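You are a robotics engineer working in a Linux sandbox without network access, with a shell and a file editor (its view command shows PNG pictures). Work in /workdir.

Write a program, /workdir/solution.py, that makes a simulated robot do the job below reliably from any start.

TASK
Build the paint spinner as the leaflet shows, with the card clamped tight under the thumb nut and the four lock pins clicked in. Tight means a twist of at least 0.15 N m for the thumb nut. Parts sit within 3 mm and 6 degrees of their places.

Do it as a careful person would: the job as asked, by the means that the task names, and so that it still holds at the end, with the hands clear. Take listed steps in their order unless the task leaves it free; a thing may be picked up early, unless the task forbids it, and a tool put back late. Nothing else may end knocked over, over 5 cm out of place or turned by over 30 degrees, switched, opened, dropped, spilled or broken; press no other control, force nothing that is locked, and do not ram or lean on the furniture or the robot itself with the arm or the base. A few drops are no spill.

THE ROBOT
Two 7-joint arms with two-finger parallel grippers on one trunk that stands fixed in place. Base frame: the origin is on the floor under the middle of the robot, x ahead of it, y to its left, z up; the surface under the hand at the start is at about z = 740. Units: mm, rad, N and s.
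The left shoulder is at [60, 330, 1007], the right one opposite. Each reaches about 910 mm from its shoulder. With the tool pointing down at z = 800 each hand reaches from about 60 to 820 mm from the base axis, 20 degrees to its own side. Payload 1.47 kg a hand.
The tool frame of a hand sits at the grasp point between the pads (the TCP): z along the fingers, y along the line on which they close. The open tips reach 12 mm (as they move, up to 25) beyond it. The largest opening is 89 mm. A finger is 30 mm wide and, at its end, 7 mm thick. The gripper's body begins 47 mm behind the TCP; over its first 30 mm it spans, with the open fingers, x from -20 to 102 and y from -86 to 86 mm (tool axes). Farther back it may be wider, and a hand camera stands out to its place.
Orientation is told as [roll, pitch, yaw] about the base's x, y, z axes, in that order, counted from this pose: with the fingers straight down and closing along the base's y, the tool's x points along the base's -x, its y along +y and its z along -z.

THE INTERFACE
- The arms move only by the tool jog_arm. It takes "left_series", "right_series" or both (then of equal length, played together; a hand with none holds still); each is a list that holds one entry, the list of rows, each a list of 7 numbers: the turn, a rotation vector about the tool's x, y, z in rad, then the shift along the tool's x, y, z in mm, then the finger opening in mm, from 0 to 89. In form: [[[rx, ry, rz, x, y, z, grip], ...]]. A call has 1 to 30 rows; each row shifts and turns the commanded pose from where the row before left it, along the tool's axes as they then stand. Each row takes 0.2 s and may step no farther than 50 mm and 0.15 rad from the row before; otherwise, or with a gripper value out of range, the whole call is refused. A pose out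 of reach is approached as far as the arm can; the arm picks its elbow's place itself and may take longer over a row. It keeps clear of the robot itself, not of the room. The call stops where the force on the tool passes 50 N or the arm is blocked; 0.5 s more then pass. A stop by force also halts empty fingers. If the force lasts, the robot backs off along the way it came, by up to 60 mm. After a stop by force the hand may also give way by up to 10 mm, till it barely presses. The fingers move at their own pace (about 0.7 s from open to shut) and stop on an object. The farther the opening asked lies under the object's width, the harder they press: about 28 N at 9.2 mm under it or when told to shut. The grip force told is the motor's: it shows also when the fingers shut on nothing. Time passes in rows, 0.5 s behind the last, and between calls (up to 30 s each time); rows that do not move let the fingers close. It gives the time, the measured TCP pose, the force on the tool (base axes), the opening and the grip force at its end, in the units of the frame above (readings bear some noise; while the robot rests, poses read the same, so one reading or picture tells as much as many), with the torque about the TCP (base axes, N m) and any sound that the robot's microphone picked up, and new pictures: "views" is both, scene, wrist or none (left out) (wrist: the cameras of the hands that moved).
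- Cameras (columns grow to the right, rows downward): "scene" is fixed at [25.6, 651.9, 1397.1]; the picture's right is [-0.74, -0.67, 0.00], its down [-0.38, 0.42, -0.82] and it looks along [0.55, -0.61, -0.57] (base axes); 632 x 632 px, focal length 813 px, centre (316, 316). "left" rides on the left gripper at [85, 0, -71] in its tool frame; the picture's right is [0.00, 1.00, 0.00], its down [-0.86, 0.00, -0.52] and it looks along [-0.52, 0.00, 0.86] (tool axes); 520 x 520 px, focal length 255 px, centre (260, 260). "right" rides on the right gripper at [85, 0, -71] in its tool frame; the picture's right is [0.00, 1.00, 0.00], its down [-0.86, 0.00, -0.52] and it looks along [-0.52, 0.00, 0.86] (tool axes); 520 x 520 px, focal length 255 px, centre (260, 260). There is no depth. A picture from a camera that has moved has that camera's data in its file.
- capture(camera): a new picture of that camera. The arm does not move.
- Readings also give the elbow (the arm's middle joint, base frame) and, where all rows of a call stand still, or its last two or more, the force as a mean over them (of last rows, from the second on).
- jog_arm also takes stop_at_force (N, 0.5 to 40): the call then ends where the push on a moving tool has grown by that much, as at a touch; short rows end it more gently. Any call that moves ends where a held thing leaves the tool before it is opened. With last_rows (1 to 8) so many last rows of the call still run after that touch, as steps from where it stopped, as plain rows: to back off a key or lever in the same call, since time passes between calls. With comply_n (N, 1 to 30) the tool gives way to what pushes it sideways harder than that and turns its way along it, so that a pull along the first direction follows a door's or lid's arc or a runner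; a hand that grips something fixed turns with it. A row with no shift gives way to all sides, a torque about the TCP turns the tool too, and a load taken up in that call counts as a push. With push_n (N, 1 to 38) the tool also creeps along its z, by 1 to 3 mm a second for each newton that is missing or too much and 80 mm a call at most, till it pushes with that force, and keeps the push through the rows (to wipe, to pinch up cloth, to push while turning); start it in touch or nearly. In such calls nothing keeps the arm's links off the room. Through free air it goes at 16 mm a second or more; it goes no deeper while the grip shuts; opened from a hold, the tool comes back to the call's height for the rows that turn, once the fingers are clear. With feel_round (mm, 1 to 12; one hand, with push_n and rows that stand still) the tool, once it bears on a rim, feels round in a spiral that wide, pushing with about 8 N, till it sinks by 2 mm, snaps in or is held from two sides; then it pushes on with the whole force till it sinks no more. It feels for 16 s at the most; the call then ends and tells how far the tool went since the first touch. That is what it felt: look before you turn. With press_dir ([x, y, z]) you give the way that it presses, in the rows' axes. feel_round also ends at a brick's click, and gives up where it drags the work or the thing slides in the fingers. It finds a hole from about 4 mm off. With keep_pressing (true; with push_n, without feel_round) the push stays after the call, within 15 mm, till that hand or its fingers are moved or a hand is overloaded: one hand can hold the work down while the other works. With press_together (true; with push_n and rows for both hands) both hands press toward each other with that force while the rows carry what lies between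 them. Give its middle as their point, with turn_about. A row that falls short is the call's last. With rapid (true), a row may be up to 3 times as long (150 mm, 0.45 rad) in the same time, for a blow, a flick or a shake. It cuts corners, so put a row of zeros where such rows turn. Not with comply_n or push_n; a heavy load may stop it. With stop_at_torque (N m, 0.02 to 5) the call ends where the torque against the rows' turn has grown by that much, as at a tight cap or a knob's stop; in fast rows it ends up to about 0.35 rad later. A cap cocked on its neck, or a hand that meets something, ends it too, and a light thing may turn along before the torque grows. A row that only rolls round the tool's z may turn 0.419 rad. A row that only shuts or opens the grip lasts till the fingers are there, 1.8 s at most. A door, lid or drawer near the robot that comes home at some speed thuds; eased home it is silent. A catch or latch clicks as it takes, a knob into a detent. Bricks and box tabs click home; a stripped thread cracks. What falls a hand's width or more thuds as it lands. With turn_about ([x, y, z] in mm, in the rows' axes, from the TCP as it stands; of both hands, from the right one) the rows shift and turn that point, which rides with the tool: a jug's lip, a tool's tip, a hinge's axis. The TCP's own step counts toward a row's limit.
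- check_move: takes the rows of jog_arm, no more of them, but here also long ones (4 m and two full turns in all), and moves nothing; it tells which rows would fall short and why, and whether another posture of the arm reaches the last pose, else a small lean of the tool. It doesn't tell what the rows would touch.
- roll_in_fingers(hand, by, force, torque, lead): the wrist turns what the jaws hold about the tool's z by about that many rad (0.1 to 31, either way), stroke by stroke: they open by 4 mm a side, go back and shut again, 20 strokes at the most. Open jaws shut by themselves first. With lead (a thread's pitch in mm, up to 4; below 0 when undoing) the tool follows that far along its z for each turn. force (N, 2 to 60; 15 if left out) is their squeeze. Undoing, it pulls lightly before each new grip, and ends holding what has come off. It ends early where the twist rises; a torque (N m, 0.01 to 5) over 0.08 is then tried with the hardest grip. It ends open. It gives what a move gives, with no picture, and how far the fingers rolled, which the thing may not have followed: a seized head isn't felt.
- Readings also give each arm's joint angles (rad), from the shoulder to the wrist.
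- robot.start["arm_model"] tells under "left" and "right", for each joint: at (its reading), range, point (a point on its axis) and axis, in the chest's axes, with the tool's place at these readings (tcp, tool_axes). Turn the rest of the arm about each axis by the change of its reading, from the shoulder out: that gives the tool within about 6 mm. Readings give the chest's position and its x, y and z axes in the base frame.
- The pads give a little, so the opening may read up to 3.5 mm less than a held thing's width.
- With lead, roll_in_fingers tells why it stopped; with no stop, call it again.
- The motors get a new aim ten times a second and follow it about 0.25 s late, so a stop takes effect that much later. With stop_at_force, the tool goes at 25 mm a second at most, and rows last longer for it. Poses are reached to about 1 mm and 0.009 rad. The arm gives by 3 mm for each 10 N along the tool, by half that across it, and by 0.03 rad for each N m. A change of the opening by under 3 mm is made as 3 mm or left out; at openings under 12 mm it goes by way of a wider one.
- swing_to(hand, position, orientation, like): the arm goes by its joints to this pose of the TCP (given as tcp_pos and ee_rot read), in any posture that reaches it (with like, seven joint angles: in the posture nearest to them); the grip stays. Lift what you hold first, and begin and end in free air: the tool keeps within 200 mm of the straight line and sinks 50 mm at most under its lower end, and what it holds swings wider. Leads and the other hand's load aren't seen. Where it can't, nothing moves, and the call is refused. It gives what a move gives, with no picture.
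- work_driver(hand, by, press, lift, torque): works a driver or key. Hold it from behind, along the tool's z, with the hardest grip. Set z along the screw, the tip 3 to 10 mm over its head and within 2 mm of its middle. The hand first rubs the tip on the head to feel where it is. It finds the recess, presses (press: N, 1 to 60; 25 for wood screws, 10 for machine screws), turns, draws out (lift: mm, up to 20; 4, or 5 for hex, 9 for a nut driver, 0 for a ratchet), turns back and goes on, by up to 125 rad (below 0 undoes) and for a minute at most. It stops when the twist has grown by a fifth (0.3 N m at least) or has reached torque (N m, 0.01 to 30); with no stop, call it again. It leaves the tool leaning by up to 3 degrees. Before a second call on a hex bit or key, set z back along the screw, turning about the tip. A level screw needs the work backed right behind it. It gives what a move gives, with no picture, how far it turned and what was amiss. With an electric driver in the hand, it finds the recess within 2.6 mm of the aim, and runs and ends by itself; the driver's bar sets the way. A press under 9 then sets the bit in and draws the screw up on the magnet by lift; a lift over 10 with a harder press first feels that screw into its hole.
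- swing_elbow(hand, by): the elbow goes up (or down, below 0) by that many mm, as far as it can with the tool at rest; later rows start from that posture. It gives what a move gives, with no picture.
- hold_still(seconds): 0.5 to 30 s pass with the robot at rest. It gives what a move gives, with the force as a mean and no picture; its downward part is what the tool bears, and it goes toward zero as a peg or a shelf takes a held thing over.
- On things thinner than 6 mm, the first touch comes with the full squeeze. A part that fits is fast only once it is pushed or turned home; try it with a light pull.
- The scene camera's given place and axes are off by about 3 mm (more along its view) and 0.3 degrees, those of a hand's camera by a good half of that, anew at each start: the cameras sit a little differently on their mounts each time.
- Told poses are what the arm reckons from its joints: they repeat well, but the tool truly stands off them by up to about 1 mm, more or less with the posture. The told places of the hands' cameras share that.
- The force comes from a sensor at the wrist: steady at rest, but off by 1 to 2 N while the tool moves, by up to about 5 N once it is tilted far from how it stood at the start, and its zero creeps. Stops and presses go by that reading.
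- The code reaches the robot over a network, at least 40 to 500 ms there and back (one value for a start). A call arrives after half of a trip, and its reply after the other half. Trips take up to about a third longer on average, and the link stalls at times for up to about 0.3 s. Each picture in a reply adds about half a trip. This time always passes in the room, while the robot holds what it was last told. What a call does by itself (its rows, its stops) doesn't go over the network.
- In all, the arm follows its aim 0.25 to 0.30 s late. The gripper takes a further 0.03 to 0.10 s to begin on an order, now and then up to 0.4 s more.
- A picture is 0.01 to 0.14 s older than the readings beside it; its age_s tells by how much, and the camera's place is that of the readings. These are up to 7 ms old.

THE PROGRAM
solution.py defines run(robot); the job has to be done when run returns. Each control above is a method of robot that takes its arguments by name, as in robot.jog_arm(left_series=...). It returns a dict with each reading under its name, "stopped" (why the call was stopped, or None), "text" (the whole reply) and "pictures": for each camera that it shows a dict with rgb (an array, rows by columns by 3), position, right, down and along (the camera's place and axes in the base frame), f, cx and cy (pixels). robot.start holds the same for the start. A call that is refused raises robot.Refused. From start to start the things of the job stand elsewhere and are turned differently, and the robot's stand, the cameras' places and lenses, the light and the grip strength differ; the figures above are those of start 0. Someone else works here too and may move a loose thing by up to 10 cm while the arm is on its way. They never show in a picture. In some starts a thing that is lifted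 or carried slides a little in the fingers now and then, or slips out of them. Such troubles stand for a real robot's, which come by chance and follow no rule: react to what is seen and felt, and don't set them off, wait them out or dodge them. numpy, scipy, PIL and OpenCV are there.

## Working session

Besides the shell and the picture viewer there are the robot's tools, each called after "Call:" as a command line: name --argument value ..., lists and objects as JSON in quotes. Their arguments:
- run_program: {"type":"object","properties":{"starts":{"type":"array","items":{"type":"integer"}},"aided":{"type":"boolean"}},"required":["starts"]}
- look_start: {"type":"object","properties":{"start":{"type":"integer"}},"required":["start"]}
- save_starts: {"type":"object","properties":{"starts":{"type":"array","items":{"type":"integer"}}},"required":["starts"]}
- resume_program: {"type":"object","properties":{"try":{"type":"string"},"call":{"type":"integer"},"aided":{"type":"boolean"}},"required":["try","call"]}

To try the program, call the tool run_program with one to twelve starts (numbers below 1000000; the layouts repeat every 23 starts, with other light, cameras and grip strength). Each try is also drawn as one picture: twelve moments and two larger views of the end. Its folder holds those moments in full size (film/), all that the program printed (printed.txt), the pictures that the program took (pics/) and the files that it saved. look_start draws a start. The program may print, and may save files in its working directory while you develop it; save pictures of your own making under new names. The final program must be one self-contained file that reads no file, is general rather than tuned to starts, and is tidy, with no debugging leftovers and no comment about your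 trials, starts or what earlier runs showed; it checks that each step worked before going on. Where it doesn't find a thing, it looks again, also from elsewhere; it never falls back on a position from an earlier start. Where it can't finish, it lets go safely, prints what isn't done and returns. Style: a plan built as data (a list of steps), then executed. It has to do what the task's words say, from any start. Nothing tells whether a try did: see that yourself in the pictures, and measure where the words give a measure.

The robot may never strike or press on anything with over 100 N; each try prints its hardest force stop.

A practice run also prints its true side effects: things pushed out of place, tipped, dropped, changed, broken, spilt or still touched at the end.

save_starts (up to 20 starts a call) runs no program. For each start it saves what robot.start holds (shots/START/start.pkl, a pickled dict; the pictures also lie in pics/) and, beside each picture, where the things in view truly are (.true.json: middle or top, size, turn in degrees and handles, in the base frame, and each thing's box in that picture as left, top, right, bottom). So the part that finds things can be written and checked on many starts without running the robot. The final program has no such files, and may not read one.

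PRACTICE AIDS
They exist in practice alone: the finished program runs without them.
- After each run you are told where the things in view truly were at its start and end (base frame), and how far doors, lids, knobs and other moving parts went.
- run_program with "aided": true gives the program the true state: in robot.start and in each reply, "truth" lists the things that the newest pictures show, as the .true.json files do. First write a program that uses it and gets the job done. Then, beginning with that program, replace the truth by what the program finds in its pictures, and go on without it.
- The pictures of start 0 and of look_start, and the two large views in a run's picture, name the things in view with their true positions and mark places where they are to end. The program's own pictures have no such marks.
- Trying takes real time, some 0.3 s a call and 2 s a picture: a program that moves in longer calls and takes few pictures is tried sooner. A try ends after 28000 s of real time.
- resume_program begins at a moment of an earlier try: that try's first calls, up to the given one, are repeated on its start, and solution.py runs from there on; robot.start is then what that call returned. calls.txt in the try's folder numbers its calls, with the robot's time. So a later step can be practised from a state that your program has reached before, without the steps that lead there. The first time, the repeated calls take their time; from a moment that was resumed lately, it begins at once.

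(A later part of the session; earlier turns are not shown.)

```bash
cd /workdir; cat dev/p5_bench.py dev/p6_handling.py
```

```text
# ---------------------------------------------------------------- the table and what is on it

COUNTS = {"tub": 1, "collar": 1, "base": 1, "card": 1, "platter": 1, "pin holder": 1,
          "platter rest": 1, "nut": 1, "pin": 4, "bearing": 1}
MOVABLE = ("base", "tub", "bearing", "platter", "nut", "collar", "pin")
LEVELS = {"card": 18.0, "pin": 6.6}
MAY_LEAN = (12, 12, 6, 0.06, 0.06, 0.5)


def level_of(kind):
    return TABLE + LEVELS.get(kind, 0.0)


class Relief:
    """The heights of things on a grid over the table, widened by several margins."""

    CELL, CORNER, SIZE = 2.0, vec(100, -1000), (1000, 550)
    MARGINS = (16, 10, 6, 3)

    def __init__(self, things, limits):
        self.heights = np.full(self.SIZE, np.inf, np.float32)
        (x0, y0), (x1, y1) = self.cells(np.array(limits))
        self.heights[y0:y1, x0:x1] = TABLE + 0.4
        solids = []
        for thing in things:
            corners = thing.whole().corners()
            solids += [corners[solid] for solid in thing.shape.whole.solids]
        for solid in sorted(solids, key=lambda solid: solid[:, 2].max()):
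            cv2.fillConvexPoly(self.heights, cv2.convexHull(self.cells(solid)), solid[:, 2].max() + 2)
        self.widened = {margin: cv2.dilate(self.heights, cv2.getStructuringElement(
            cv2.MORPH_ELLIPSE, (2 * (margin // 2) + 1,) * 2)) for margin in self.MARGINS}

    def cells(self, points):
        cells = np.round((points[..., :2] - self.CORNER) / self.CELL).astype(np.int32)
        return np.clip(cells, 0, (self.SIZE[1] - 1, self.SIZE[0] - 1)).astype(np.int32)

    def room(self, points):
        """The widest margin that the points keep from everything; 0 if they keep none."""
        x, y = self.cells(points).T
        return next((margin for margin in self.MARGINS
                     if (points[:, 2] > self.widened[margin][y, x]).all()), 0)


class Bench:
    """What is known of the table: things lie about on it, built is the spinner so far."""

    def __init__(self, hands):
        self.hands = hands
        self.things, self.built = [], []
        self.low, self.high = vec(300, -600), vec(1000, 600)

    def on_table(self, points):
        return ((points[..., :2] > self.low) & (points[..., :2] < self.high)).all(axis=-1)

    def of(self, kind):
        return [thing for thing in self.things if thing.kind == kind]

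    def part(self, kind):
        return next((thing for thing in self.built if thing.kind == kind), None)

    def all(self, but=()):
        return [thing for thing in self.things + self.built if thing not in but]

    def loads(self):
        return [hand.held() for hand in self.hands if hand.load]

    def lacking(self, kind):
        return COUNTS[kind] - sum(thing.kind == kind for thing in self.all() + self.loads())

    def relief(self, things=None):
        limits = (Relief.CORNER[0], self.low[1] - 110), (self.high[0], self.high[1] + 110)
        return Relief(self.all() if things is None else things, limits)

    def review(self, views):
        """Forgets the things in whose place the table shows, and searches for those it lacks."""
        views = [view.behind(self.loads()) for view in views]
        self.things = [thing for thing in self.things if thing.kind not in COUNTS
                       or not any(is_gone(view, thing) for view in views)]
        for kind in filter(self.lacking, COUNTS):
            found = [(thing, view) for view in views
                     for thing in search(view, kind, level_of(kind), self.on_table, self.all())]
            for thing, view in sorted(found, key=lambda pair: -pair[0].quality):
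                if self.lacking(kind) > 0 and all(thing.distance(t.p) > 12 for t in self.of(kind)):
                    self.things.append(thing)
                    if kind == "platter":
                        self.measure(view, thing)
                    if kind == "card" and not self.of("card rest"):
                        self.things.append(Thing("card rest", vec(*thing.p[:2], TABLE)))

    def measure(self, view, thing):
        """Corrects a thing's pose from a view; tells whether the view shows it there."""
        neighbours = [other for other in self.all(but=[thing])
                      if other.whole().corners()[:, 2].max() > thing.corners()[:, 2].max() + 2]
        view = view.behind(neighbours + self.loads())
        freedom = MAY_LEAN if thing.kind == "platter" else ON_LEVEL
        fits = [fit([view], guess, freedom, (8, 5, 3, 2, 2))
                for guess in (thing, slide_onto(view, thing, 20))]
        best = max(fits, key=lambda found: found.quality * shown(view, found))
        if best.quality < 0.4 or shown(view, best) < 0.2:
            return False
        thing.p, thing.rot = best.p, best.rot
        if thing.kind == "platter" and thing.tilt < rad(2.5):
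            foot = min((TABLE, TABLE + 8), key=lambda z: abs(z - thing.p[2]))
            if abs(foot - thing.p[2]) < 4:
                best = fit([view], Thing("platter", vec(*thing.p[:2], foot)), reaches=(6, 3, 2))
                thing.p, thing.rot = best.p, best.rot
        if thing.kind == "base":
            thing.rot = spin(boss_yaw(view, thing))
        return True

    def measure_around(self, view, middle):
        for thing in self.all(but=[middle, *self.built]):
            if thing.kind in COUNTS and thing.distance(middle.p) < 80 + thing.shape.radius:
                pixels = view.pixels(thing.corners())
                if (view.sample(view.hidden, pixels[None], 1.0) < 0.5).mean() > 0.7:
                    self.measure(view, thing)

    def follow_spinner(self, view):
        """Corrects the spinner's place from a view; tells whether the view shows it there."""
        known = self.part("collar") or self.part("tub") or self.part("base")
        view = view.behind(self.loads())
        seen = fit([view], known, reaches=(8, 5, 3, 2, 2))
        if seen.quality < 0.4:
            seen = next(iter(search(view, known.kind, known.p[2], self.on_table, self.things)), None)
            if seen is None:
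                return False
        if known.kind == "base" and seen.distance(known.p) > 3:
            seen.rot = spin(boss_yaw(view, seen))
        twist, old = spin(wrap(seen.yaw - known.yaw, QUARTER)), known.p
        for thing in self.built:
            thing.p, thing.rot = seen.p + twist @ (thing.p - old), twist @ thing.rot
        if known.kind == "tub" and not self.part("platter"):
            self.follow_boss(view)
        return True

    def follow_boss(self, view):
        """Corrects the spindle's place from the boss where it shows in the tub."""
        base, tub = self.part("base"), self.part("tub")
        boss = Thing("boss", vec(*tub.p[:2], TABLE), tub.rot)
        covers = [Thing("spindle", boss.p, shape=Shape("grey", [SPINDLE])),
                  *filter(None, [self.part("bearing")])]
        boss = fit([view.behind(covers, grow=3)], boss, (3, 3, 0, 0, 0, 0.03), (5, 3, 2, 2))
        if boss.quality > 0.5:
            base.p = boss.p

    def free_spots(self, radius, keep_free):
        """Places with room for a thing, each with how far it is from all else."""
        relief = self.relief(self.all() + keep_free)
        x, y = np.meshgrid(*(np.arange(size) * relief.CELL for size in relief.SIZE[::-1]))
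        places = np.dstack([x, y]) + relief.CORNER
        free = (relief.heights < TABLE + 1) & self.on_table(places - 15) & self.on_table(places + 15)
        room = cv2.distanceTransform(free.astype(np.uint8), cv2.DIST_L2, 5) * relief.CELL - radius
        places, room = places[::8, ::8], room[::8, ::8]
        return zip(places[room > 12], room[room > 12])


# ---------------------------------------------------------------- choosing where a hand works

# opening and width of the grip, height of the fingertips on the part, its height on the
# spinner, and how far above that it first meets the part below
Part = namedtuple("Part", "opening width tips seat entry")
PARTS = {
    "base": Part(50, 36.0, 25.0, 0.0, 0.0),
    "tub": Part(22, 4.6, 13.0, 22.0, 12.0),
    "bearing": Part(34, 23.6, 2.0, 34.0, 22.0),
    "platter": Part(24, 11.6, 19.0, 44.0, 12.0),
    "card": Part(20, 0.0, 0.0, 60.8, 17.0),
    "nut": Part(43, 31.8, 3.0, 73.0, 5.0),
    "collar": Part(22, 4.6, 21.0, 47.0, 5.5),
    "pin": Part(18, 4.8, -4.6, 56.5, PIN_SHANK),
}
EASY_STRETCH, FULL_STRETCH = 0.97, 0.99
CRAMPED = {16: 0.0, 10: 3.0, 6: 10.0, 3: 30.0}
COMPASS = np.arange(24) * rad(15)


class Stance:
    """A pose in which a hand might work; it gets there from p + way_in."""

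    def __init__(self, hand, p, rot, opening, cost=0.0, way_in=None, width=0.0, goal=None):
        self.hand, self.p, self.rot, self.opening = hand, p, rot, opening
        self.cost, self.width, self.goal = cost, width, goal
        self.way_in = 30 * UP if way_in is None else way_in

    def points(self):
        points = gripper_points(round(self.opening)) @ self.rot.T + self.p
        return np.vstack([points, points + self.way_in]) if self.way_in[2] < 20 else points

    def effort(self, limit):
        """Grows with the arm's stretch and twist; None if the pose is out of reach."""
        hand = self.hand
        stretch = max(hand.chain.stretch(p, self.rot) for p in (self.p, self.p + self.way_in))
        if stretch > limit:
            return None
        ahead = unit(level_part(self.p - hand.chain.shoulder))
        return (self.cost + 250 * max(0.0, stretch - 0.9, 4 * stretch - 3.81) - 2.5 * self.rot[:, 0] @ ahead -
                0.02 * hand.outward * self.p[1] - 10 * hand.is_at(self.p + self.way_in, self.rot, 12))

    def suits_joints(self):
        joints, miss = self.hand.chain.posture(self.p, self.rot)
        return miss < 2 and abs(joints[6]) < 2.97


def choose(stances, relief, penalty=lambda stance: 0.0, stretch=FULL_STRETCH):
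    """The best stance that is in reach and touches nothing, if there is one."""
    rated = []
    for stance in stances:
        effort = stance.effort(stretch)
        room = effort is not None and relief.room(stance.points())
        if room:
            rated.append((effort + CRAMPED[room] + penalty(stance), stance))
    rated.sort(key=lambda pair: pair[0])
    return next((stance for _, stance in rated if stance.suits_joints()), None)


def pinch(hand, thing, point, camera_side, lean, part, cost=0.0):
    """A grasp from above on a point of a thing, leaning about the line on which the jaws close."""
    rot = tool_axes(camera_side, lean)
    corner = point + part.tips * UP - heading(camera_side) * (
        min(15.0, 3.5 / math.tan(lean) - 3.5) if lean else 15.0)
    p = corner - rot @ vec(-15, 0, tip_reach(np.clip(19, part.width, part.opening)))
    rot = thing.rot @ rot
    way_in = -rot[:, 2] * (thing.shape.whole.top - part.tips + 20) / math.cos(lean)
    return Stance(hand, thing.p + thing.rot @ p, rot, part.opening, cost + 35 * lean, way_in, part.width)


def shank_grasps(hands, pin):
    """The grasps that leave a lying pin's head free for the other hand."""
    return [pinch(hand, pin, vec(16.5, 0, 0), side, 0.0, PARTS["pin"], cost)
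            for hand in hands for side, cost in ((math.pi, 0), (0.0, 10))]


def grasps(hands, thing):
    """All the ways to take a thing from above."""
    part = PARTS[thing.kind]
    if thing.kind in ("tub", "collar"):
        holds = [(64.5 * heading(a + off), a + off + side * QUARTER, part, 10 * abs(off))
                 for a in COMPASS[::6] for off in (0, -0.3, 0.3) for side in (1, -1)]
    elif thing.kind == "pin":
        across, along = part._replace(opening=23, width=13), part._replace(opening=31, width=21)
        holds = ([(vec(-5.5, 0, 0), side, across, 0) for side in (0, math.pi)] +
                 [(vec(-0.6, 0, 0), side, along, 10) for side in (QUARTER, -QUARTER)])
    else:
        holds = [(np.zeros(3), side, part, 0) for side in COMPASS[::6 if thing.kind == "base" else 1]]
    ways = [(0, rad(lean)) for lean in (0, 14, 28, 42)]
    if thing.shape.radius < 20:
        ways += [(9, 0.0), (-9, 0.0)]
    return [pinch(hand, thing, point + off * heading(side), side, lean, grip, cost + abs(off))
            for hand in hands for point, side, grip, cost in holds for off, lean in ways]


def placings(hand, kind, p, yaw=0.0, cost=0.0, step=rad(30), lift=30.0):
    """The stances that put a hand's load level at p, in each turn that looks the same."""
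    goals = [Thing(kind, p, spin(yaw + a)) for a in np.arange(0, 6.28, step)]
    return [Stance(hand, *hand.pose_for(goal), hand.load_width + 10, cost, lift * UP, goal=goal)
            for goal in goals]


def distance_to(thing, p):
    """How far a point on the table is from a thing's outline."""
    hull = cv2.convexHull(thing.whole().corners()[:, :2].astype(np.float32))
    return -cv2.pointPolygonTest(hull, (float(p[0]), float(p[1])), True)


# ---------------------------------------------------------------- handling things

# x, y to the hand's own side, z and lean in degrees of the poses that overlook the table
OUTLOOKS = ((470, 260, 1020, 12), (660, 220, 1020, 28))
CLOSER_OUTLOOKS = ((440, 380, 930, 10), (620, 380, 930, 20), (700, 200, 950, 35),
                   (560, 90, 930, 10), (420, 130, 930, 0))
ROUTES = ((30, False), (55, False), (80, False), (110, False), (80, True), (110, True),
          (150, False), (150, True), (210, True))
FEELING_ROUND = ((0, 0), (1, 0), (-1, 0), (0, 1), (0, -1), (2, 0), (-2, 0),
                 (1, 1), (-1, -1), (1, -1), (-1, 1), (3, 0), (-3, 0))


def outlook(hand, x, y, z, lean):
    return vec(x, y * hand.outward, z), tool_axes(0.0, rad(lean))


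class Worker:
    """Finds, takes, carries and puts down things."""

    def __init__(self, robot):
        self.rig = Rig(robot)
        self.hands = self.rig.hands
        self.bench = Bench(self.hands)
        self.keep_free = []
        self.in_the_works = []

    def way(self, hand, p, rot):
        """Poses that take a hand up, over everything on the table, and down to a pose."""
        relief = self.bench.relief()
        body = gripper_points(round(max(hand.opening, hand.grip)))
        if hand.load:
            body = np.vstack([body, hand.load.whole().corners()])
        for height, round_about in ROUTES:
            start, end = (vec(*at[:2], max(at[2], TABLE + height - (body @ axes[2]).min()))
                          for at, axes in ((hand.aim, hand.aim_rot), (p, rot)))
            detour = [(vec(min(at[0], 580), *at[1:]), axes)
                      for at, axes in ((start, hand.aim_rot), (end, rot)) if round_about]
            poses = hand.route([(start, hand.aim_rot)] * 3 + detour + [(end, rot)])
            across = [(at, axes) for at, axes in poses if at[2] > min(start[2], end[2]) - 0.1
                      and (at[2] > start[2] - 0.1 or length((at - start)[:2]) > 0.1)]
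            if all(relief.room(body @ axes.T + at - 12 * UP) >= 10 for at, axes in across):
                return poses + poses_between((end, rot), (p, rot), 25.0)
        raise Trouble(f"the {hand.side} hand has no free way")

    def travel(self, hand, p, rot):
        """Takes a hand to a pose; it turns by its joints where rows would wind the arm up."""
        poses = self.way(hand, p, rot)
        if hand.rot[:, 2] @ rot[:, 2] < math.cos(rad(50)) and hand.easy_rows(poses) < len(poses):
            with contextlib.suppress(Refusal):
                self.swing_over(hand, p, rot)
            poses = self.way(hand, p, rot)
        hand.follow(poses)
        if angle_between(hand.rot, rot) > 0.15:
            self.swing_over(hand, p, rot)
            hand.follow(self.way(hand, p, rot))

    def swing_over(self, hand, p, rot):
        """Lifts a hand well clear and swings it to above a pose."""
        start, end = (vec(min(at[0], 580), at[1], max(at[2], TABLE + 210)) for at in (hand.aim, p))
        hand.follow(self.way(hand, start, hand.aim_rot))
        hand.swing(end, rot)

    def park(self, hand):
        """Takes a hand out of the other's way, and untwists its arm."""
        pose = outlook(hand, 500, 420, 960, 0)
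        if not hand.is_at(*pose, within=20):
            self.travel(hand, *pose)
        if hand.twisted:
            hand.swing(*pose)

    def overlook(self, hand, outlooks):
        views = []
        for place in outlooks:
            self.travel(hand, *outlook(hand, *place))
            views.append(hand.look())
        return views

    def find(self, kind):
        """A loose thing of a kind; looks again, from more and more places, if none is known."""
        for outlooks in (OUTLOOKS, CLOSER_OUTLOOKS):
            for hand in self.hands:
                if not self.bench.of(kind):
                    self.park(hand.other)
                    self.bench.review(self.overlook(hand, outlooks))
            if not self.bench.of(kind) and self.bench.of("platter") and kind in ("bearing", "pin"):
                self.set_aside(self.bench.of("platter")[0])
        if not self.bench.of(kind):
            raise Trouble(f"the {kind} is not to be seen")
        return self.bench.of(kind)[0]

    def sight(self, hand, thing):
        """Measures a thing and its neighbours from close by; looks round if it has gone."""
        view = hand.look()
        if self.bench.measure(view, thing):
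            self.bench.measure_around(view, thing)
            return
        self.bench.things.remove(thing)
        self.travel(hand, vec(min(thing.p[0] - 20, 660), thing.p[1], TABLE + 210), tool_axes(0.0, rad(20)))
        self.bench.review([hand.look()])
        raise Trouble(f"the {thing.kind} is not where it was")

    def make_way(self, stances, but=()):
        """The best of the stances, after setting aside what has to go for it."""
        stance = choose(stances, self.bench.relief(self.bench.all(but)))
        if stance:
            return stance
        loose = [thing for thing in self.bench.things
                 if thing.kind in MOVABLE and thing not in (*but, *self.in_the_works)]
        reliefs = {thing: self.bench.relief([thing]) for thing in loose}

        def blockers(stance):
            points = stance.points()
            return [thing for thing in loose if reliefs[thing].room(points) < 6]

        stance = choose(stances, self.bench.relief(self.bench.all([*but, *loose])),
                        lambda stance: 40 * len(blockers(stance)))
        if not stance:
            raise Trouble("no hand can get at it")
        points = stance.points()
        lane = Thing("lane", np.zeros(3), shape=Shape("dark", [points[points[:, 2] < TABLE + 70]]))
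        for thing in blockers(stance):
            self.set_aside(thing, keep_free=[lane])
        return stance

    def take(self, thing, ways=grasps, hands=None):
        """Picks a thing up; gives the hand that holds it."""
        self.in_the_works.append(thing)
        hand = None
        for _ in range(6):
            stance = self.make_way(ways(hands or self.hands, thing), but=[thing])
            above = stance.p + stance.way_in
            if stance.hand is hand and hand.is_at(above, stance.rot, within=8):
                break
            hand = stance.hand
            self.park(hand.other)
            hand.grip = stance.opening
            self.travel(hand, above, stance.rot)
            self.sight(hand, thing)
        else:
            raise Trouble(f"the {thing.kind} looks different each time")
        self.in_the_works.remove(thing)
        hand.grip = stance.opening
        hand.settle(above, stance.rot, within=1.0)
        if hand.move(stance.p, pace=5.0, stop_at_force=5.0):
            hand.move(above, pace=15.0)
            raise Trouble(f"the fingers met something at the {thing.kind}")
        hand.settle(stance.p, stance.rot, within=0.8)
        if abs(hand.set_grip(0) - stance.width) > 2.5:
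            hand.set_grip(stance.opening)
            hand.move(above, pace=15.0)
            raise Trouble(f"the fingers missed the {thing.kind}")
        centring = hand.rot[:, 1] * (hand.rot[:, 1] @ (hand.p - stance.p))
        self.note_load(hand, thing.at(thing.p + centring))
        self.bench.things.remove(thing)
        hand.shift(22 * UP, pace=8.0)
        self.feel_load(hand)
        return hand

    @staticmethod
    def feel_load(hand):
        if hand.opening < hand.load_width - 3.0:
            kind, hand.load = hand.load.kind, None
            raise Trouble(f"the {kind} slipped out of the fingers")

    @staticmethod
    def note_load(hand, thing):
        """Measures how a thing sits in the fingers that have just shut on it."""
        seen = fit([hand.look()], thing, (2, 0.6, 0, 0, 0, 0), (5, 3, 2, 2), hand.rot)
        hand.hold(seen if seen.quality > 0.3 else thing)
        hand.load_width, hand.load.quality = hand.opening, seen.quality

    def check_load(self, hand, view):
        """Corrects from a view how far the load has slid down in the fingers, or turned in them."""
        self.feel_load(hand)
        load, clear = hand.held(), hand.load.quality
        side = hand.rot[:, 1]
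        across = unit(np.cross(side, UP))
        frame = np.c_[across, side, np.cross(across, side)]
        seen = max((fit([view], load.at(load.p - slid * frame[:, 2]), (0.05, 0.2, 3, 0, 0, 0),
                        (5, 3, 2, 2), frame) for slid in (0, 3, 6, 9)),
                   key=lambda found: found.quality - 0.01 * length(found.p - load.p))
        if seen.quality < 0.6 * clear:
            seen = fit([view], load, (6, 0.6, 6, 0.01, 0.2, 0.05), (20, 12, 6, 3, 2, 2), frame)
        if seen.quality > max(0.3, 0.6 * clear) and length(seen.p - load.p) > 1.0:
            hand.hold(seen)
            hand.load.quality = clear

    @staticmethod
    def let_go(hand, way_out=None):
        """Opens the fingers and draws them back; gives the thing as it was left."""
        thing = hand.held()
        hand.set_grip(max(hand.opening + 10, 13))
        hand.load = None
        hand.shift(-40 * hand.rot[:, 2] if way_out is None else way_out, pace=10.0)
        return thing

    def set_down(self, hand, stances):
        """Puts the load on the table in the best of the stances."""
        stance = choose(stances, self.bench.relief())
        if not stance:
            raise Trouble(f"there is no room for the {hand.load.kind}")
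        self.travel(hand, stance.p + stance.way_in, stance.rot)
        view = hand.look()
        self.check_load(hand, view)
        self.bench.review([view])
        if not self.bench.relief().room(stance.goal.whole().corners() + 2 * UP):
            raise Trouble(f"something lies where the {hand.load.kind} was to go")
        p, rot = hand.pose_for(stance.goal)
        hand.settle(p + 8 * UP, rot, within=0.6)
        hand.shift(-16 * UP, pace=1.5, stop_at_force=3.0)
        self.feel_load(hand)
        thing = stance.goal.at(vec(*self.let_go(hand).p[:2], stance.goal.p[2]))
        self.bench.things.append(thing)
        return thing

    def put_aside(self, hand, keep_free=(), for_hand=None):
        """Puts the load on a free place that a hand reaches with ease."""
        thing, spots = hand.held(), []
        for xy, room in self.bench.free_spots(thing.shape.whole.radius, [*self.keep_free, *keep_free]):
            p = vec(*xy, level_of(thing.kind))
            stretch = min(h.chain.stretch(p + 70 * UP, FINGERS_DOWN)
                          for h in ([for_hand] if for_hand else self.hands))
            if 0.45 < stretch < 0.93 and hand.chain.stretch(p + 50 * UP, hand.rot) < 1.05:
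                spots.append((max(0.0, 65 - room) + 0.06 * thing.distance(p), p))
        spots.sort(key=lambda spot: spot[0])
        stances = [stance for cost, p in spots[:60]
                   for stance in placings(hand, thing.kind, p, cost=cost, step=rad(45))]
        return self.set_down(hand, stances)

    def lay_down(self, hand):
        """Lowers a load, however it is held, till it touches a free part of the table."""
        if not hand.load:
            return
        height = TABLE + max(hand.load.whole().corners()[:, 2].max(), tip_reach(19)) + 8
        stance = choose([Stance(hand, vec(*xy, height), tool_axes(0.0), 30, 0.05 * hand.held().distance(vec(*xy, 0)))
                         for xy, _ in self.bench.free_spots(70, self.keep_free)], self.bench.relief())
        if not stance:
            raise Trouble(f"there is no room for the {hand.load.kind}")
        self.park(hand.other)
        self.travel(hand, stance.p, stance.rot)
        hand.shift(-12 * UP, pace=1.5, stop_at_force=2.0)
        self.let_go(hand)

    def set_aside(self, thing, keep_free=(), for_hand=None):
        return self.put_aside(self.take(thing), [thing.at(thing.p), *keep_free], for_hand)

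    def lower_in(self, hand, goal, entry, engaged=3.0, force=3.0):
        """Lowers the load toward its goal, feeling round for the way in.

        It is in when it has sunk by engaged below the entry.
        """
        for along, across in FEELING_ROUND:
            p, rot = hand.pose_for(goal)
            ahead = unit(level_part(rot[:, 0]))
            hand.settle(p + along * ahead + across * np.cross(UP, ahead) + (entry + 2.5) * UP, rot)
            if not hand.shift(-8 * UP, pace=0.5, stop_at_force=force, comply_n=1.0):
                hand.shift(-(entry - 2) * UP, pace=1.0, stop_at_force=force, comply_n=1.0)
            self.feel_load(hand)
            if hand.held().p[2] > goal.p[2] + entry - engaged and goal.kind != "card":
                self.check_load(hand, hand.look())
            if hand.held().p[2] < goal.p[2] + entry - engaged:
                return
            hand.shift(4 * UP, pace=2.0)
        raise Trouble(f"the {goal.kind} does not go in")
```

```bash
cd /workdir; cat dev/p7_build.py
```

```text
# ---------------------------------------------------------------- building the spinner

SITE_RADIUS = 105.0
THREAD_LEAD, NUT_DOWN = 1.5, 62.2
STROKE = 5.4
TIGHT, TIGHT_ENOUGH = 0.2, 0.175
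OFF_WALL = 8.0
HARDEST_PUSH = 44.0
HAND_OVER = vec(490, 0, 915)
LUGS = {"far left": rad(45), "far right": rad(-45), "near left": rad(135), "near right": rad(-135)}
OPPOSITE = dict(zip(LUGS, reversed(LUGS)))


def card_grasps(hands, card):
    """Flat grasps with one finger under the card's edge where it stands out from its rest."""
    part, dip, stances = PARTS["card"], rad(34), []
    for hand, toward, sign in itertools.product(hands, COMPASS, (1, -1)):
        rot, way = flat_axes(toward, dip, sign), heading(toward)
        edge = card.p - 51.5 * way - UP
        p = (edge + rot[:, 2] * (15.5 - tip_reach(part.opening)) +
             (math.sin(dip) * way + math.cos(dip) * UP) * part.opening / 2)
        stances.append(Stance(hand, p, rot, part.opening, 15 * hand.outward * way[1], -22 * way))
    return stances


def brake_stances(hands, card):
    """Flat poses in which a shut fingertip bears on the card near its edge."""
    dip, stances = rad(16), []
    for hand, toward, sign in itertools.product(hands, COMPASS, (1, -1)):
        rot, way = flat_axes(toward, dip, sign), heading(toward)
        p = (card.p + 1.2 * UP - 44.5 * way - rot[:, 2] * tip_reach(0) +
             (math.sin(dip) * way + math.cos(dip) * UP) * 6.5)
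        if hand.outward * way[1] < -0.5:
            stances.append(Stance(hand, p, rot, 0, 15 * hand.outward * way[1], 12 * UP - 30 * way))
    return stances


class Builder(Worker):
    """The steps of the job."""

    def __init__(self, robot):
        super().__init__(robot)
        self.site = None

    def seat_of(self, kind, turned=0.0):
        """A part where it belongs on the spinner."""
        tub = self.bench.part("tub") or self.bench.part("base")
        middle = tub if kind == "collar" else self.bench.part("base")
        return Thing(kind, vec(*middle.p[:2], TABLE + PARTS[kind].seat), spin(tub.yaw + turned))

    def watch_spinner(self, hand):
        """Looks at the spinner, and at the load if there is one."""
        other = hand.other
        view = hand.look().behind([gripper_at(other.p, other.rot, other.opening)], grow=4)
        if hand.load:
            self.check_load(hand, view)
        if not self.bench.follow_spinner(view):
            raise Trouble("the spinner is not to be seen")
        return view

    def confirm(self, view, goal):
        """Checks that a view shows a part at its goal, and counts it to the spinner."""
        seen = fit([view], goal, (3, 3, 2, 0.03, 0.03, 0.05), (8, 5, 3, 2, 2))
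        if seen.quality < 0.35:
            raise Trouble(f"the {goal.kind} is not to be seen on the spinner")
        if length(seen.p - goal.p) > 2.8 or angle_between(seen.rot, goal.rot) > rad(4):
            self.bench.things.append(seen)
            raise Trouble(f"the {goal.kind} does not sit right")
        level = fit([view], goal.at(vec(*seen.p[:2], goal.p[2])), reaches=(3, 2, 2))
        self.bench.built.append(level)

    # ---- getting ready

    def survey(self):
        for hand in self.hands:
            hand.move(*outlook(hand, *OUTLOOKS[0]))
        views = []
        for hand in self.hands:
            hand.align_camera([outlook(hand, 640, y, 1020, 28) for y in (340, 260)])
            for place in OUTLOOKS[::-1]:
                hand.move(*outlook(hand, *place))
                views.append(hand.look())
        self.bench.low, self.bench.high = table_extent(views)
        leaflet = find_leaflet(views, self.bench.on_table)
        if leaflet is None:
            raise Trouble("the leaflet is not to be seen")
        self.bench.things = [leaflet]
        self.bench.review(views)
        for kind in ("pin holder", "card", "base"):
            self.find(kind)

    def choose_site(self):
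        """Picks a place for the spinner that both hands reach and that needs little clearing."""
        sites = []
        for x, y in itertools.product(range(440, 700, 5), range(-100, 101, 10)):
            p = vec(x, y, TABLE)
            stretch = max(hand.chain.stretch(p + vec(63, 63 * hand.outward, 100), FINGERS_DOWN)
                          for hand in self.hands)
            gaps = [(thing.kind, distance_to(thing, p)) for thing in self.bench.things]
            if stretch > EASY_STRETCH or not self.bench.on_table(p - 70) or any(
                    gap < (100 if kind in ("card", "leaflet") else 64)
                    for kind, gap in gaps if kind not in MOVABLE):
                continue
            crowd = sum(gap < SITE_RADIUS for kind, gap in gaps if kind in MOVABLE and kind != "base")
            sites.append((20 * crowd + 0.1 * abs(y) + 250 * max(0.0, stretch - 0.9), p))
        if not sites:
            raise Trouble("there is no room to build")
        self.site = min(sites, key=lambda site: site[0])[1]

    def is_in_the_way(self, thing, site, margin):
        """Whether a thing lies on the site, or where the spinner will keep the hands from it."""
        gap, height = distance_to(thing, site), min(90.0, PARTS[thing.kind].seat + 35)
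        if not margin < gap < 260:
            return gap <= margin
        spinner = Thing("spinner", site, shape=Shape("dark", [prism(circle(margin - 18), 0, height)]))
        fixed = [other for other in self.bench.things if other.kind not in MOVABLE]
        stances = grasps(self.hands, thing)
        return (not choose(stances, self.bench.relief([spinner, *fixed]), stretch=EASY_STRETCH)
                and choose(stances, self.bench.relief(fixed)) is not None)

    def clear_site(self, but):
        base = self.bench.part("base")
        site, margin = (base.p, SITE_RADIUS - 12) if base else (self.site, SITE_RADIUS)
        self.keep_free = [Thing("site", site, shape=Shape("dark", [prism(circle(135), 0, 90)]))]
        for thing in sorted(self.bench.things, key=lambda thing: -thing.shape.whole.top):
            if (thing.kind in MOVABLE and thing.kind != but and thing in self.bench.things
                    and self.is_in_the_way(thing, site, margin)):
                self.set_aside(thing)

    # ---- the parts, bottom up

    def place_base(self):
        self.clear_site(but="base")
        hand = self.take(self.find("base"))
        base = self.set_down(hand, placings(hand, "base", self.site, step=QUARTER))
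        self.sight(hand, base)
        if base.distance(self.site) > 8:
            raise Trouble("the base is not on its place")
        self.bench.things.remove(base)
        self.bench.built.append(base)

    def seat(self, kind):
        """Puts a part that is held from above on the spinner."""
        if kind == "tub":
            self.clear_site(but="tub")
        part, hand = PARTS[kind], self.take(self.find(kind))
        goal = self.seat_of(kind)
        stance = choose(placings(hand, kind, goal.p, goal.yaw, step=goal.shape.period or rad(15), lift=60),
                        self.bench.relief(self.bench.things))
        if not stance:
            raise Trouble(f"the {hand.side} hand can't bring the {kind} to the spinner")
        turned = stance.goal.yaw - goal.yaw
        aside = 2 * level_part(stance.goal.p - stance.p) if goal.shape.period else np.zeros(3)
        self.travel(hand, stance.p + aside + (part.entry + 45) * UP, stance.rot)
        self.watch_spinner(hand)
        p, rot = hand.pose_for(self.seat_of(kind, turned))
        self.travel(hand, p + (part.entry + 45) * UP, rot)
        hand.move(p + (part.entry + 8) * UP, pace=15.0)
        self.check_load(hand, hand.look())
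        self.lower_in(hand, self.seat_of(kind, turned), part.entry, min(3.5, part.entry / 2))
        self.let_go(hand, 45 * UP)
        view = hand.look() if goal.shape.period else self.watch_spinner(hand)
        self.confirm(view, self.seat_of(kind, turned))

    def take_card(self, hand):
        card = self.find("card")
        self.park(hand.other)
        hand.grip = 0.0
        self.travel(hand, card.p + vec(-85, 0, 75), tool_axes(0.0, rad(25)))
        self.sight(hand, card)
        stance = self.make_way(card_grasps([hand], card), but=[card, *self.bench.of("card rest")])
        hand.grip = stance.opening
        self.travel(hand, stance.p + stance.way_in + 12 * UP, stance.rot)
        hand.move(stance.p + stance.way_in, pace=4.0, stop_at_force=4.0)
        hand.settle(stance.p + stance.way_in, stance.rot)
        if card.distance(fit([hand.look()], card, reaches=(12, 6, 3, 2)).p) > 5:
            raise Trouble("the card is not where it was")
        hand.move(stance.p, pace=3.0, stop_at_force=3.0)
        hand.set_grip(0)
        start, rot = hand.aim, hand.aim_rot
        level = unit(np.cross(rot[:, 2], UP))
        hand.play([(start + 28 * t * UP, turn(level * rad(16) * t) @ rot) for t in np.linspace(0.1, 1, 10)])
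        hand.move(hand.aim + 40 * UP, turn(level * rad(8)) @ hand.aim_rot)
        hand.load, hand.load_width = card_in_fingers(rot), 0.0
        self.bench.things.remove(card)

    def place_card(self):
        """One hand threads the card on the stud while the other's camera guides it."""
        hand = next((hand for hand in self.hands if hand.load), None)
        if hand is None:
            card = self.find("card")
            hand = self.make_way(card_grasps(self.hands, card), but=[card, *self.bench.of("card rest")]).hand
            self.take_card(hand)
        viewer, goal = hand.other, self.seat_of("card")
        stances = []
        for toward, sign in itertools.product(COMPASS, (1, -1)):
            rot = flat_axes(toward, rad(10), sign)
            if rot[2] @ hand.load.rot[:, 2] > 0 and hand.outward * math.sin(toward) < -0.5:
                stances.append(Stance(hand, goal.p - rot @ hand.load.p, rot, 13,
                                      15 * hand.outward * math.sin(toward), 40 * UP))
        stance = self.make_way(stances, but=self.bench.built)
        way = unit(level_part(stance.rot[:, 2]))
        rot = tool_axes(azimuth_of(-way), rad(25))
        self.park(viewer)
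        self.travel(hand, stance.p - 110 * way + 45 * UP, stance.rot)
        viewer.grip = 0.0
        self.travel(viewer, vec(*goal.p[:2], TABLE + 240) + 45 * way - rot @ viewer.mount, rot)
        view = self.watch_spinner(viewer)
        platter = fit([view.behind([hand.held()])], self.bench.part("platter"))
        goal.p[:2] = platter.p[:2]
        hand.move(goal.p - stance.rot @ hand.load.p + 45 * UP)
        for _ in range(2):
            hand.settle(goal.p - stance.rot @ hand.load.p + 26 * UP, stance.rot)
            view = viewer.look().behind([gripper_at(hand.p, hand.rot, 0)], grow=5)
            seen = fit([view], hand.held(), (6, 6, 3, 0.05, 0.05, 0.05), (16, 8, 4, 2, 2))
            if seen.quality < 0.4:
                hand.load = None
                raise Trouble("the card is not in the fingers")
            hand.hold(seen)
        self.lower_in(hand, goal.at(goal.p + 6 * UP, stance.rot @ hand.load.rot), 13.0, 8.0, force=2.0)
        self.let_go(hand, -30 * way)
        hand.shift(-20 * way + 40 * UP)
        self.confirm(viewer.look(), goal)

    def watch_nut(self, hand):
        """Measures the nut on the stud, and gives it."""
        view, nut = self.watch_spinner(hand), self.bench.part("nut")
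        height = fit([view], nut, (0.3, 0.3, 8, 0, 0, 0), (12, 6, 3, 2)).p[2]
        height = next((end for end in (TABLE + NUT_DOWN, TABLE + PARTS["nut"].seat)
                       if abs(end - height) < 3.5), height)
        seen = fit([view], nut.at(vec(*nut.p[:2], height)), reaches=(4, 2, 2))
        if seen.quality < 0.35:
            raise Trouble("the nut is not to be seen on the stud")
        nut.p = seen.p
        return nut

    def tighten_nut(self):
        """One hand keeps the platter from spinning while the other screws the nut down."""
        brake = self.make_way(brake_stances(self.hands, self.bench.part("card")), but=self.bench.built)
        holder, turner = brake.hand, brake.hand.other
        self.park(turner)
        holder.grip, turner.grip = 0.0, 40.0
        self.travel(holder, brake.p + brake.way_in, brake.rot)
        self.travel(turner, self.bench.part("nut").p + 60 * UP, tool_axes(0.0))
        card = self.bench.part("card")
        brake.p = brake.p - card.p
        nut = self.watch_nut(turner)
        brake.p = brake.p + card.p
        holder.move(brake.p + brake.way_in)
        holder.move(brake.p + 5 * UP, pace=6.0, stop_at_force=4.0)
        self.run_down(turner, brake, nut)
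        twist = 0.0
        for push in (9.0, 12.0, 15.0):
            if twist < TIGHT:
                twist = max(twist, self.pull_tight(turner, brake, nut, push))
        holder.shift(brake.way_in)
        turner.shift(45 * UP)
        if self.watch_nut(turner).p[2] > TABLE + NUT_DOWN or twist < TIGHT_ENOUGH:
            raise Trouble("the nut is not tight")

    @staticmethod
    def grip_nut(turner, brake, nut):
        """Takes hold of the nut, then sets the brake lightly on the card."""
        if abs(turner.set_grip(0) - PARTS["nut"].width) > 2.5:
            raise Trouble("the fingers missed the nut")
        brake.hand.shift(-10 * UP, pace=1.0, stop_at_force=2.0)

    def run_down(self, turner, brake, nut):
        """Turns the nut stroke by stroke till it bears on the card."""
        sense = np.sign(turner.chain.axes[6] @ turner.chain.tool[:, 2])
        turner.roll(-sense * turner.joints[6] - STROKE / 2)
        home = turner.aim_rot
        for _ in range(16):
            turner.settle(nut.p + (3 + tip_reach(32)) * UP, home, within=0.5)
            self.grip_nut(turner, brake, nut)
            brake.hand.shift(-2 * UP)
            sink = min(THREAD_LEAD * STROKE / (2 * math.pi), nut.p[2] - TABLE - NUT_DOWN)
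            stopped = turner.roll(STROKE, sink, stop_at_torque=0.08)
            turned = rotvec_of(home.T @ turner.rot)[2] % (2 * math.pi) if stopped else STROKE
            nut.p[2] -= sink * turned / STROKE
            brake.hand.move(brake.p + 5 * UP)
            turner.set_grip(40)
            turner.roll(-turned)
            if stopped:
                return

    def pull_tight(self, turner, brake, nut, push):
        """Turns the nut on in small steps against a firm brake; gives the twist that it reached."""
        sense = np.sign(turner.chain.axes[6] @ turner.chain.tool[:, 2])
        across = wrap(azimuth_of(turner.aim_rot[:, 1]) - azimuth_of(brake.rot[:, 2]) - 0.25, math.pi)
        turner.roll(wrap(across + sense * turner.joints[6], math.pi) - sense * turner.joints[6])
        middle = nut.p + (3 + tip_reach(32)) * UP
        turner.settle(middle, turner.aim_rot)
        turner.rest(1.0)
        slack = turner.read("wrist_torque")[2]
        self.grip_nut(turner, brake, nut)
        turner.shift(-3 * UP)
        brake.hand.press(push)
        twists = [0.0]
        while len(twists) < 14 and min(twists[-2:]) < TIGHT:
            turner.roll(0.08 if twists[-1] < 0.11 else 0.05)
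            turner.rest()
            twists.append(turner.read("wrist_torque")[2] - slack)
        brake.hand.move(brake.p + 8 * UP)
        turner.settle(middle, turner.aim_rot)
        turner.set_grip(40)
        return max(map(min, twists, twists[1:]))

    # ---- the lock pins

    def hole(self, lug):
        """A lug's hole, and the tool axes with which fingers fit beside the collar's wall there."""
        collar = self.bench.part("collar")
        azimuth = LUGS[lug] + wrap(collar.yaw, QUARTER)
        spared = np.clip(np.clip(azimuth, -2.05, 2.05) - azimuth, -0.3, 0.3)
        return (vec(*collar.p[:2], TABLE + PARTS["pin"].seat) + HOLE_RADIUS * heading(azimuth),
                tool_axes(azimuth + spared))

    def pin_in(self, lug):
        hole = self.hole(lug)[0]
        return next((thing for thing in self.bench.built
                     if thing.kind == "pin" and thing.distance(hole) < 10), None)

    def fetch_pin(self, hand):
        """Takes a pin by its shank, first bringing one into the hand's reach if need be."""
        self.find("pin")
        for ways, hands in ((shank_grasps, [hand]), (grasps, self.hands)):
            stances = {stance: pin for pin in self.bench.of("pin") for stance in ways(hands, pin)}
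            stance = choose(stances, self.bench.relief([t for t in self.bench.all() if t.kind != "pin"]))
            if stance and ways is shank_grasps:
                return self.take(stances[stance], shank_grasps, [hand])
            if stance:
                return self.take(self.set_aside(stances[stance], for_hand=hand), shank_grasps, [hand])
        raise Trouble("no hand can get at a pin")

    def pass_pin(self, giver):
        """Hands a pin over, so that the other hand holds it by its head, shank ahead."""
        taker = giver.other
        rot = tool_axes(np.sign(giver.load.rot[0, 0]) * giver.outward * QUARTER, rad(45), -giver.outward * QUARTER)
        self.travel(giver, HAND_OVER - rot @ giver.load.p, rot)
        self.check_load(giver, giver.look())
        pin = giver.held()

        def pose(back=0.0, aside=0.0):
            rot = tool_axes(0.0, rad(45), giver.outward * QUARTER)
            rot = turn_between(rot[:, 2], pin.rot[:, 0]) @ rot
            return pin.p + rot @ vec(OFF_WALL - aside, 0, -2.3 - tip_reach(13) - back), rot

        taker.grip = 26.0
        self.travel(taker, *pose(35, 70))
        views = [taker.look()]
        taker.move(*pose(25))
        views.append(taker.look())
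        pin = fit(views, pin, (4, 4, 4, 0.03, 0.03, 0.03), (12, 6, 3, 2, 2))
        if pin.quality < 0.35:
            raise Trouble("the pin is not to be seen in the other hand")
        taker.move(*pose(12), pace=8.0)
        if taker.move(*pose(), pace=3.0, stop_at_force=4.0):
            raise Trouble("the fingers met something at the pin")
        taker.settle(*pose())
        if abs(taker.set_grip(0) - 13) > 2.5:
            taker.set_grip(26)
            taker.move(*pose(35))
            raise Trouble("the fingers missed the pin's head")
        self.let_go(giver)
        self.note_load(taker, pin)
        self.park(giver)

    def touch_lug(self, hand, lug):
        """Sets shut fingertips on a lug, or on the pin in it, ready to push."""
        hole, rot = self.hole(lug)
        offset = OFF_WALL * rot[:, 0] + tip_reach(0) * UP
        hand.grip = 22.0
        if not hand.is_at(hole + offset + 40 * UP, rot, within=15):
            self.travel(hand, hole + offset + 40 * UP, rot)
        view, pin = self.watch_spinner(hand), self.pin_in(lug)
        top = self.hole(lug)[0]
        if pin:
            seen = fit([view], pin, (1, 1, 2, 0.02, 0.02, 0), (8, 5, 3, 2, 2))
            if seen.quality < 0.3:
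                self.bench.built.remove(pin)
                raise Trouble(f"the {lug} pin is not in its hole")
            top = vec(*top[:2], pin.p[2] + PIN_HEAD)
        hand.set_grip(0)
        hand.settle(top + offset + 3 * UP, rot)
        push = Push(hand)
        if not hand.shift(-8 * UP, pace=0.5, stop_at_force=1.5):
            raise Trouble(f"the fingers missed the {lug} lug")
        return push

    def bear_down(self, push, brace, force, lowest):
        """Pushes till a force, a height or a snap, the brace keeping the tub from tipping.

        Tells whether the hand was still sinking at the end.
        """
        heights = [push.hand.p[2]] * 3
        while len(heights) < 30 and push.force[2] < force:
            now = push.force[2]
            reply = self.rig.move_together({push.hand: push.aim_for(now + (4 if 1 < now < 38 else 2.5)),
                                            brace.hand: brace.aim_for(0.5 * now + 2.5)})
            heights.append(push.hand.p[2])
            if "snap" in reply["text"] or heights[-1] < lowest:
                return True
            if reply["stopped"]:
                break
        return heights[-3] - heights[-1] > 0.3

    def ease_off(self, *pushes):
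        self.rig.move_together({push.hand: (push.hand.p, push.rot) for push in pushes})

    def stand_pin(self, hand, lug):
        """Starts the pin that a hand holds in a lug's hole; gives the brace on the opposite lug."""
        def pose():
            hole, rot = self.hole(lug)
            axes = rot @ hand.load.rot
            return hand.pose_for(Thing("pin", hole, turn_between(axes[:, 0], -UP) @ axes))

        p, rot = pose()
        self.travel(hand, p + 55 * UP, rot)
        brace = self.touch_lug(hand.other, OPPOSITE[lug])
        self.watch_spinner(hand)
        hand.move(pose()[0] + 20 * UP, pace=12.0)
        self.watch_spinner(hand)
        p, rot = pose()
        hand.settle(p + (PIN_SHANK + 2) * UP, rot)
        push = Push(hand)
        for radius in (0.0, 1.5, 2.0, 2.5, 2.0, 3.0):
            if radius:
                self.bear_down(push, brace, 4.5, p[2] + 2.5)
                push.feel_round(radius)
            sinking = self.bear_down(push, brace, 24.0, p[2] + 2.5)
            self.ease_off(push, brace)
            self.feel_load(hand)
            if sinking and hand.p[2] < p[2] + PIN_SHANK - 2.5:
                self.bench.built.append(self.let_go(hand, 30 * UP))
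                return brace
        for each in self.hands:
            each.shift(40 * UP)
        raise Trouble("the pin does not go in")

    def lock(self, lug):
        """Puts a pin in a lug and presses it till it clicks."""
        hand, snaps = self.hands[SIDES.index(lug.split()[1])], self.rig.snaps
        if self.pin_in(lug):
            brace = self.touch_lug(hand.other, OPPOSITE[lug])
        else:
            if not hand.load:
                self.pass_pin(self.fetch_pin(hand.other))
            brace = self.stand_pin(hand, lug)
        push = self.touch_lug(hand, lug)
        pin, home = self.pin_in(lug), self.hole(lug)[0][2]
        force = HARDEST_PUSH if self.rig.snaps == snaps else 8.0
        self.bear_down(push, brace, force, home + PIN_HEAD + tip_reach(0) - 1.5)
        self.ease_off(push, brace)
        pin.p[2] = max(home, hand.p[2] - tip_reach(0) - PIN_HEAD)
        for each in self.hands:
            each.shift(40 * UP)
        if pin.p[2] > home + 1.8:
            raise Trouble("the pin has not clicked in")

    # ---- after troubles, and at the end

    def recover(self):
        """Frees the hands after a step went wrong; what can't be put down as it lay stays in them."""
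        self.in_the_works = []
        for hand in self.hands:
            hand.take_over()
            if hand.load and hand.opening < hand.load_width - 3:
                hand.load = None
            if not hand.load and hand.opening > hand.grip + 2:
                hand.set_grip(min(hand.opening + 10, WIDE_OPEN))
        for hand in self.hands:
            if hand.load and hand.load.rot[2, 2] < -0.5:
                self.park(hand.other)
                self.put_aside(hand)
            if hand.twisted and not hand.load and self.site is not None:
                self.park(hand)

    def give_up(self):
        """Puts down what the hands hold and takes them away, as far as that works."""
        loaded = [hand for hand in self.hands if hand.load]
        for action, arguments in (Builder.recover, ()), *((Builder.lay_down, (hand,)) for hand in loaded), (Builder.withdraw, ()):
            try:
                action(self, *arguments)
            except Trouble as trouble:
                print(trouble)

    def withdraw(self):
        for hand in self.hands:
            self.park(hand)


def card_in_fingers(rot):
    """The card in the tool frame after a flat grasp with these tool axes."""
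    up = vec(0, np.sign(rot[2, 1]), 0)
    return Thing("card", vec(0, 0, 60) - 0.6 * up, turn_between(UP, up))


# ---------------------------------------------------------------- the plan

Step = namedtuple("Step", "name action arguments")
PLAN = [
    Step("look over the table", Builder.survey, ()),
    Step("choose a place to build", Builder.choose_site, ()),
    Step("stand the base there", Builder.place_base, ()),
    Step("put the drip tub on the boss", Builder.seat, ("tub",)),
    Step("put the bearing on the spindle", Builder.seat, ("bearing",)),
    Step("put the platter on the bearing", Builder.seat, ("platter",)),
    Step("put the card on the stud", Builder.place_card, ()),
    Step("put the thumb nut on the stud", Builder.seat, ("nut",)),
    Step("tighten the thumb nut", Builder.tighten_nut, ()),
    Step("put the splash collar on the tub", Builder.seat, ("collar",)),
    *(Step(f"click a pin into the {lug} lug", Builder.lock, (lug,)) for lug in LUGS),
    Step("take the hands away", Builder.withdraw, ()),
]
ATTEMPTS = 5


def carry_out(builder, step):
    """Does a step, trying again after troubles; tells whether it worked."""
    for _ in range(ATTEMPTS):
        try:
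            builder.recover()
            step.action(builder, *step.arguments)
            return True
        except Trouble as trouble:
            print(f"{step.name}: {trouble}")
    return False


def run(robot):
    builder = Builder(robot)
    for index, step in enumerate(PLAN):
        if not carry_out(builder, step):
            builder.give_up()
            print("Not done:", "; ".join(step.name for step in PLAN[index:]))
            return
    print("The paint spinner is built.")
```

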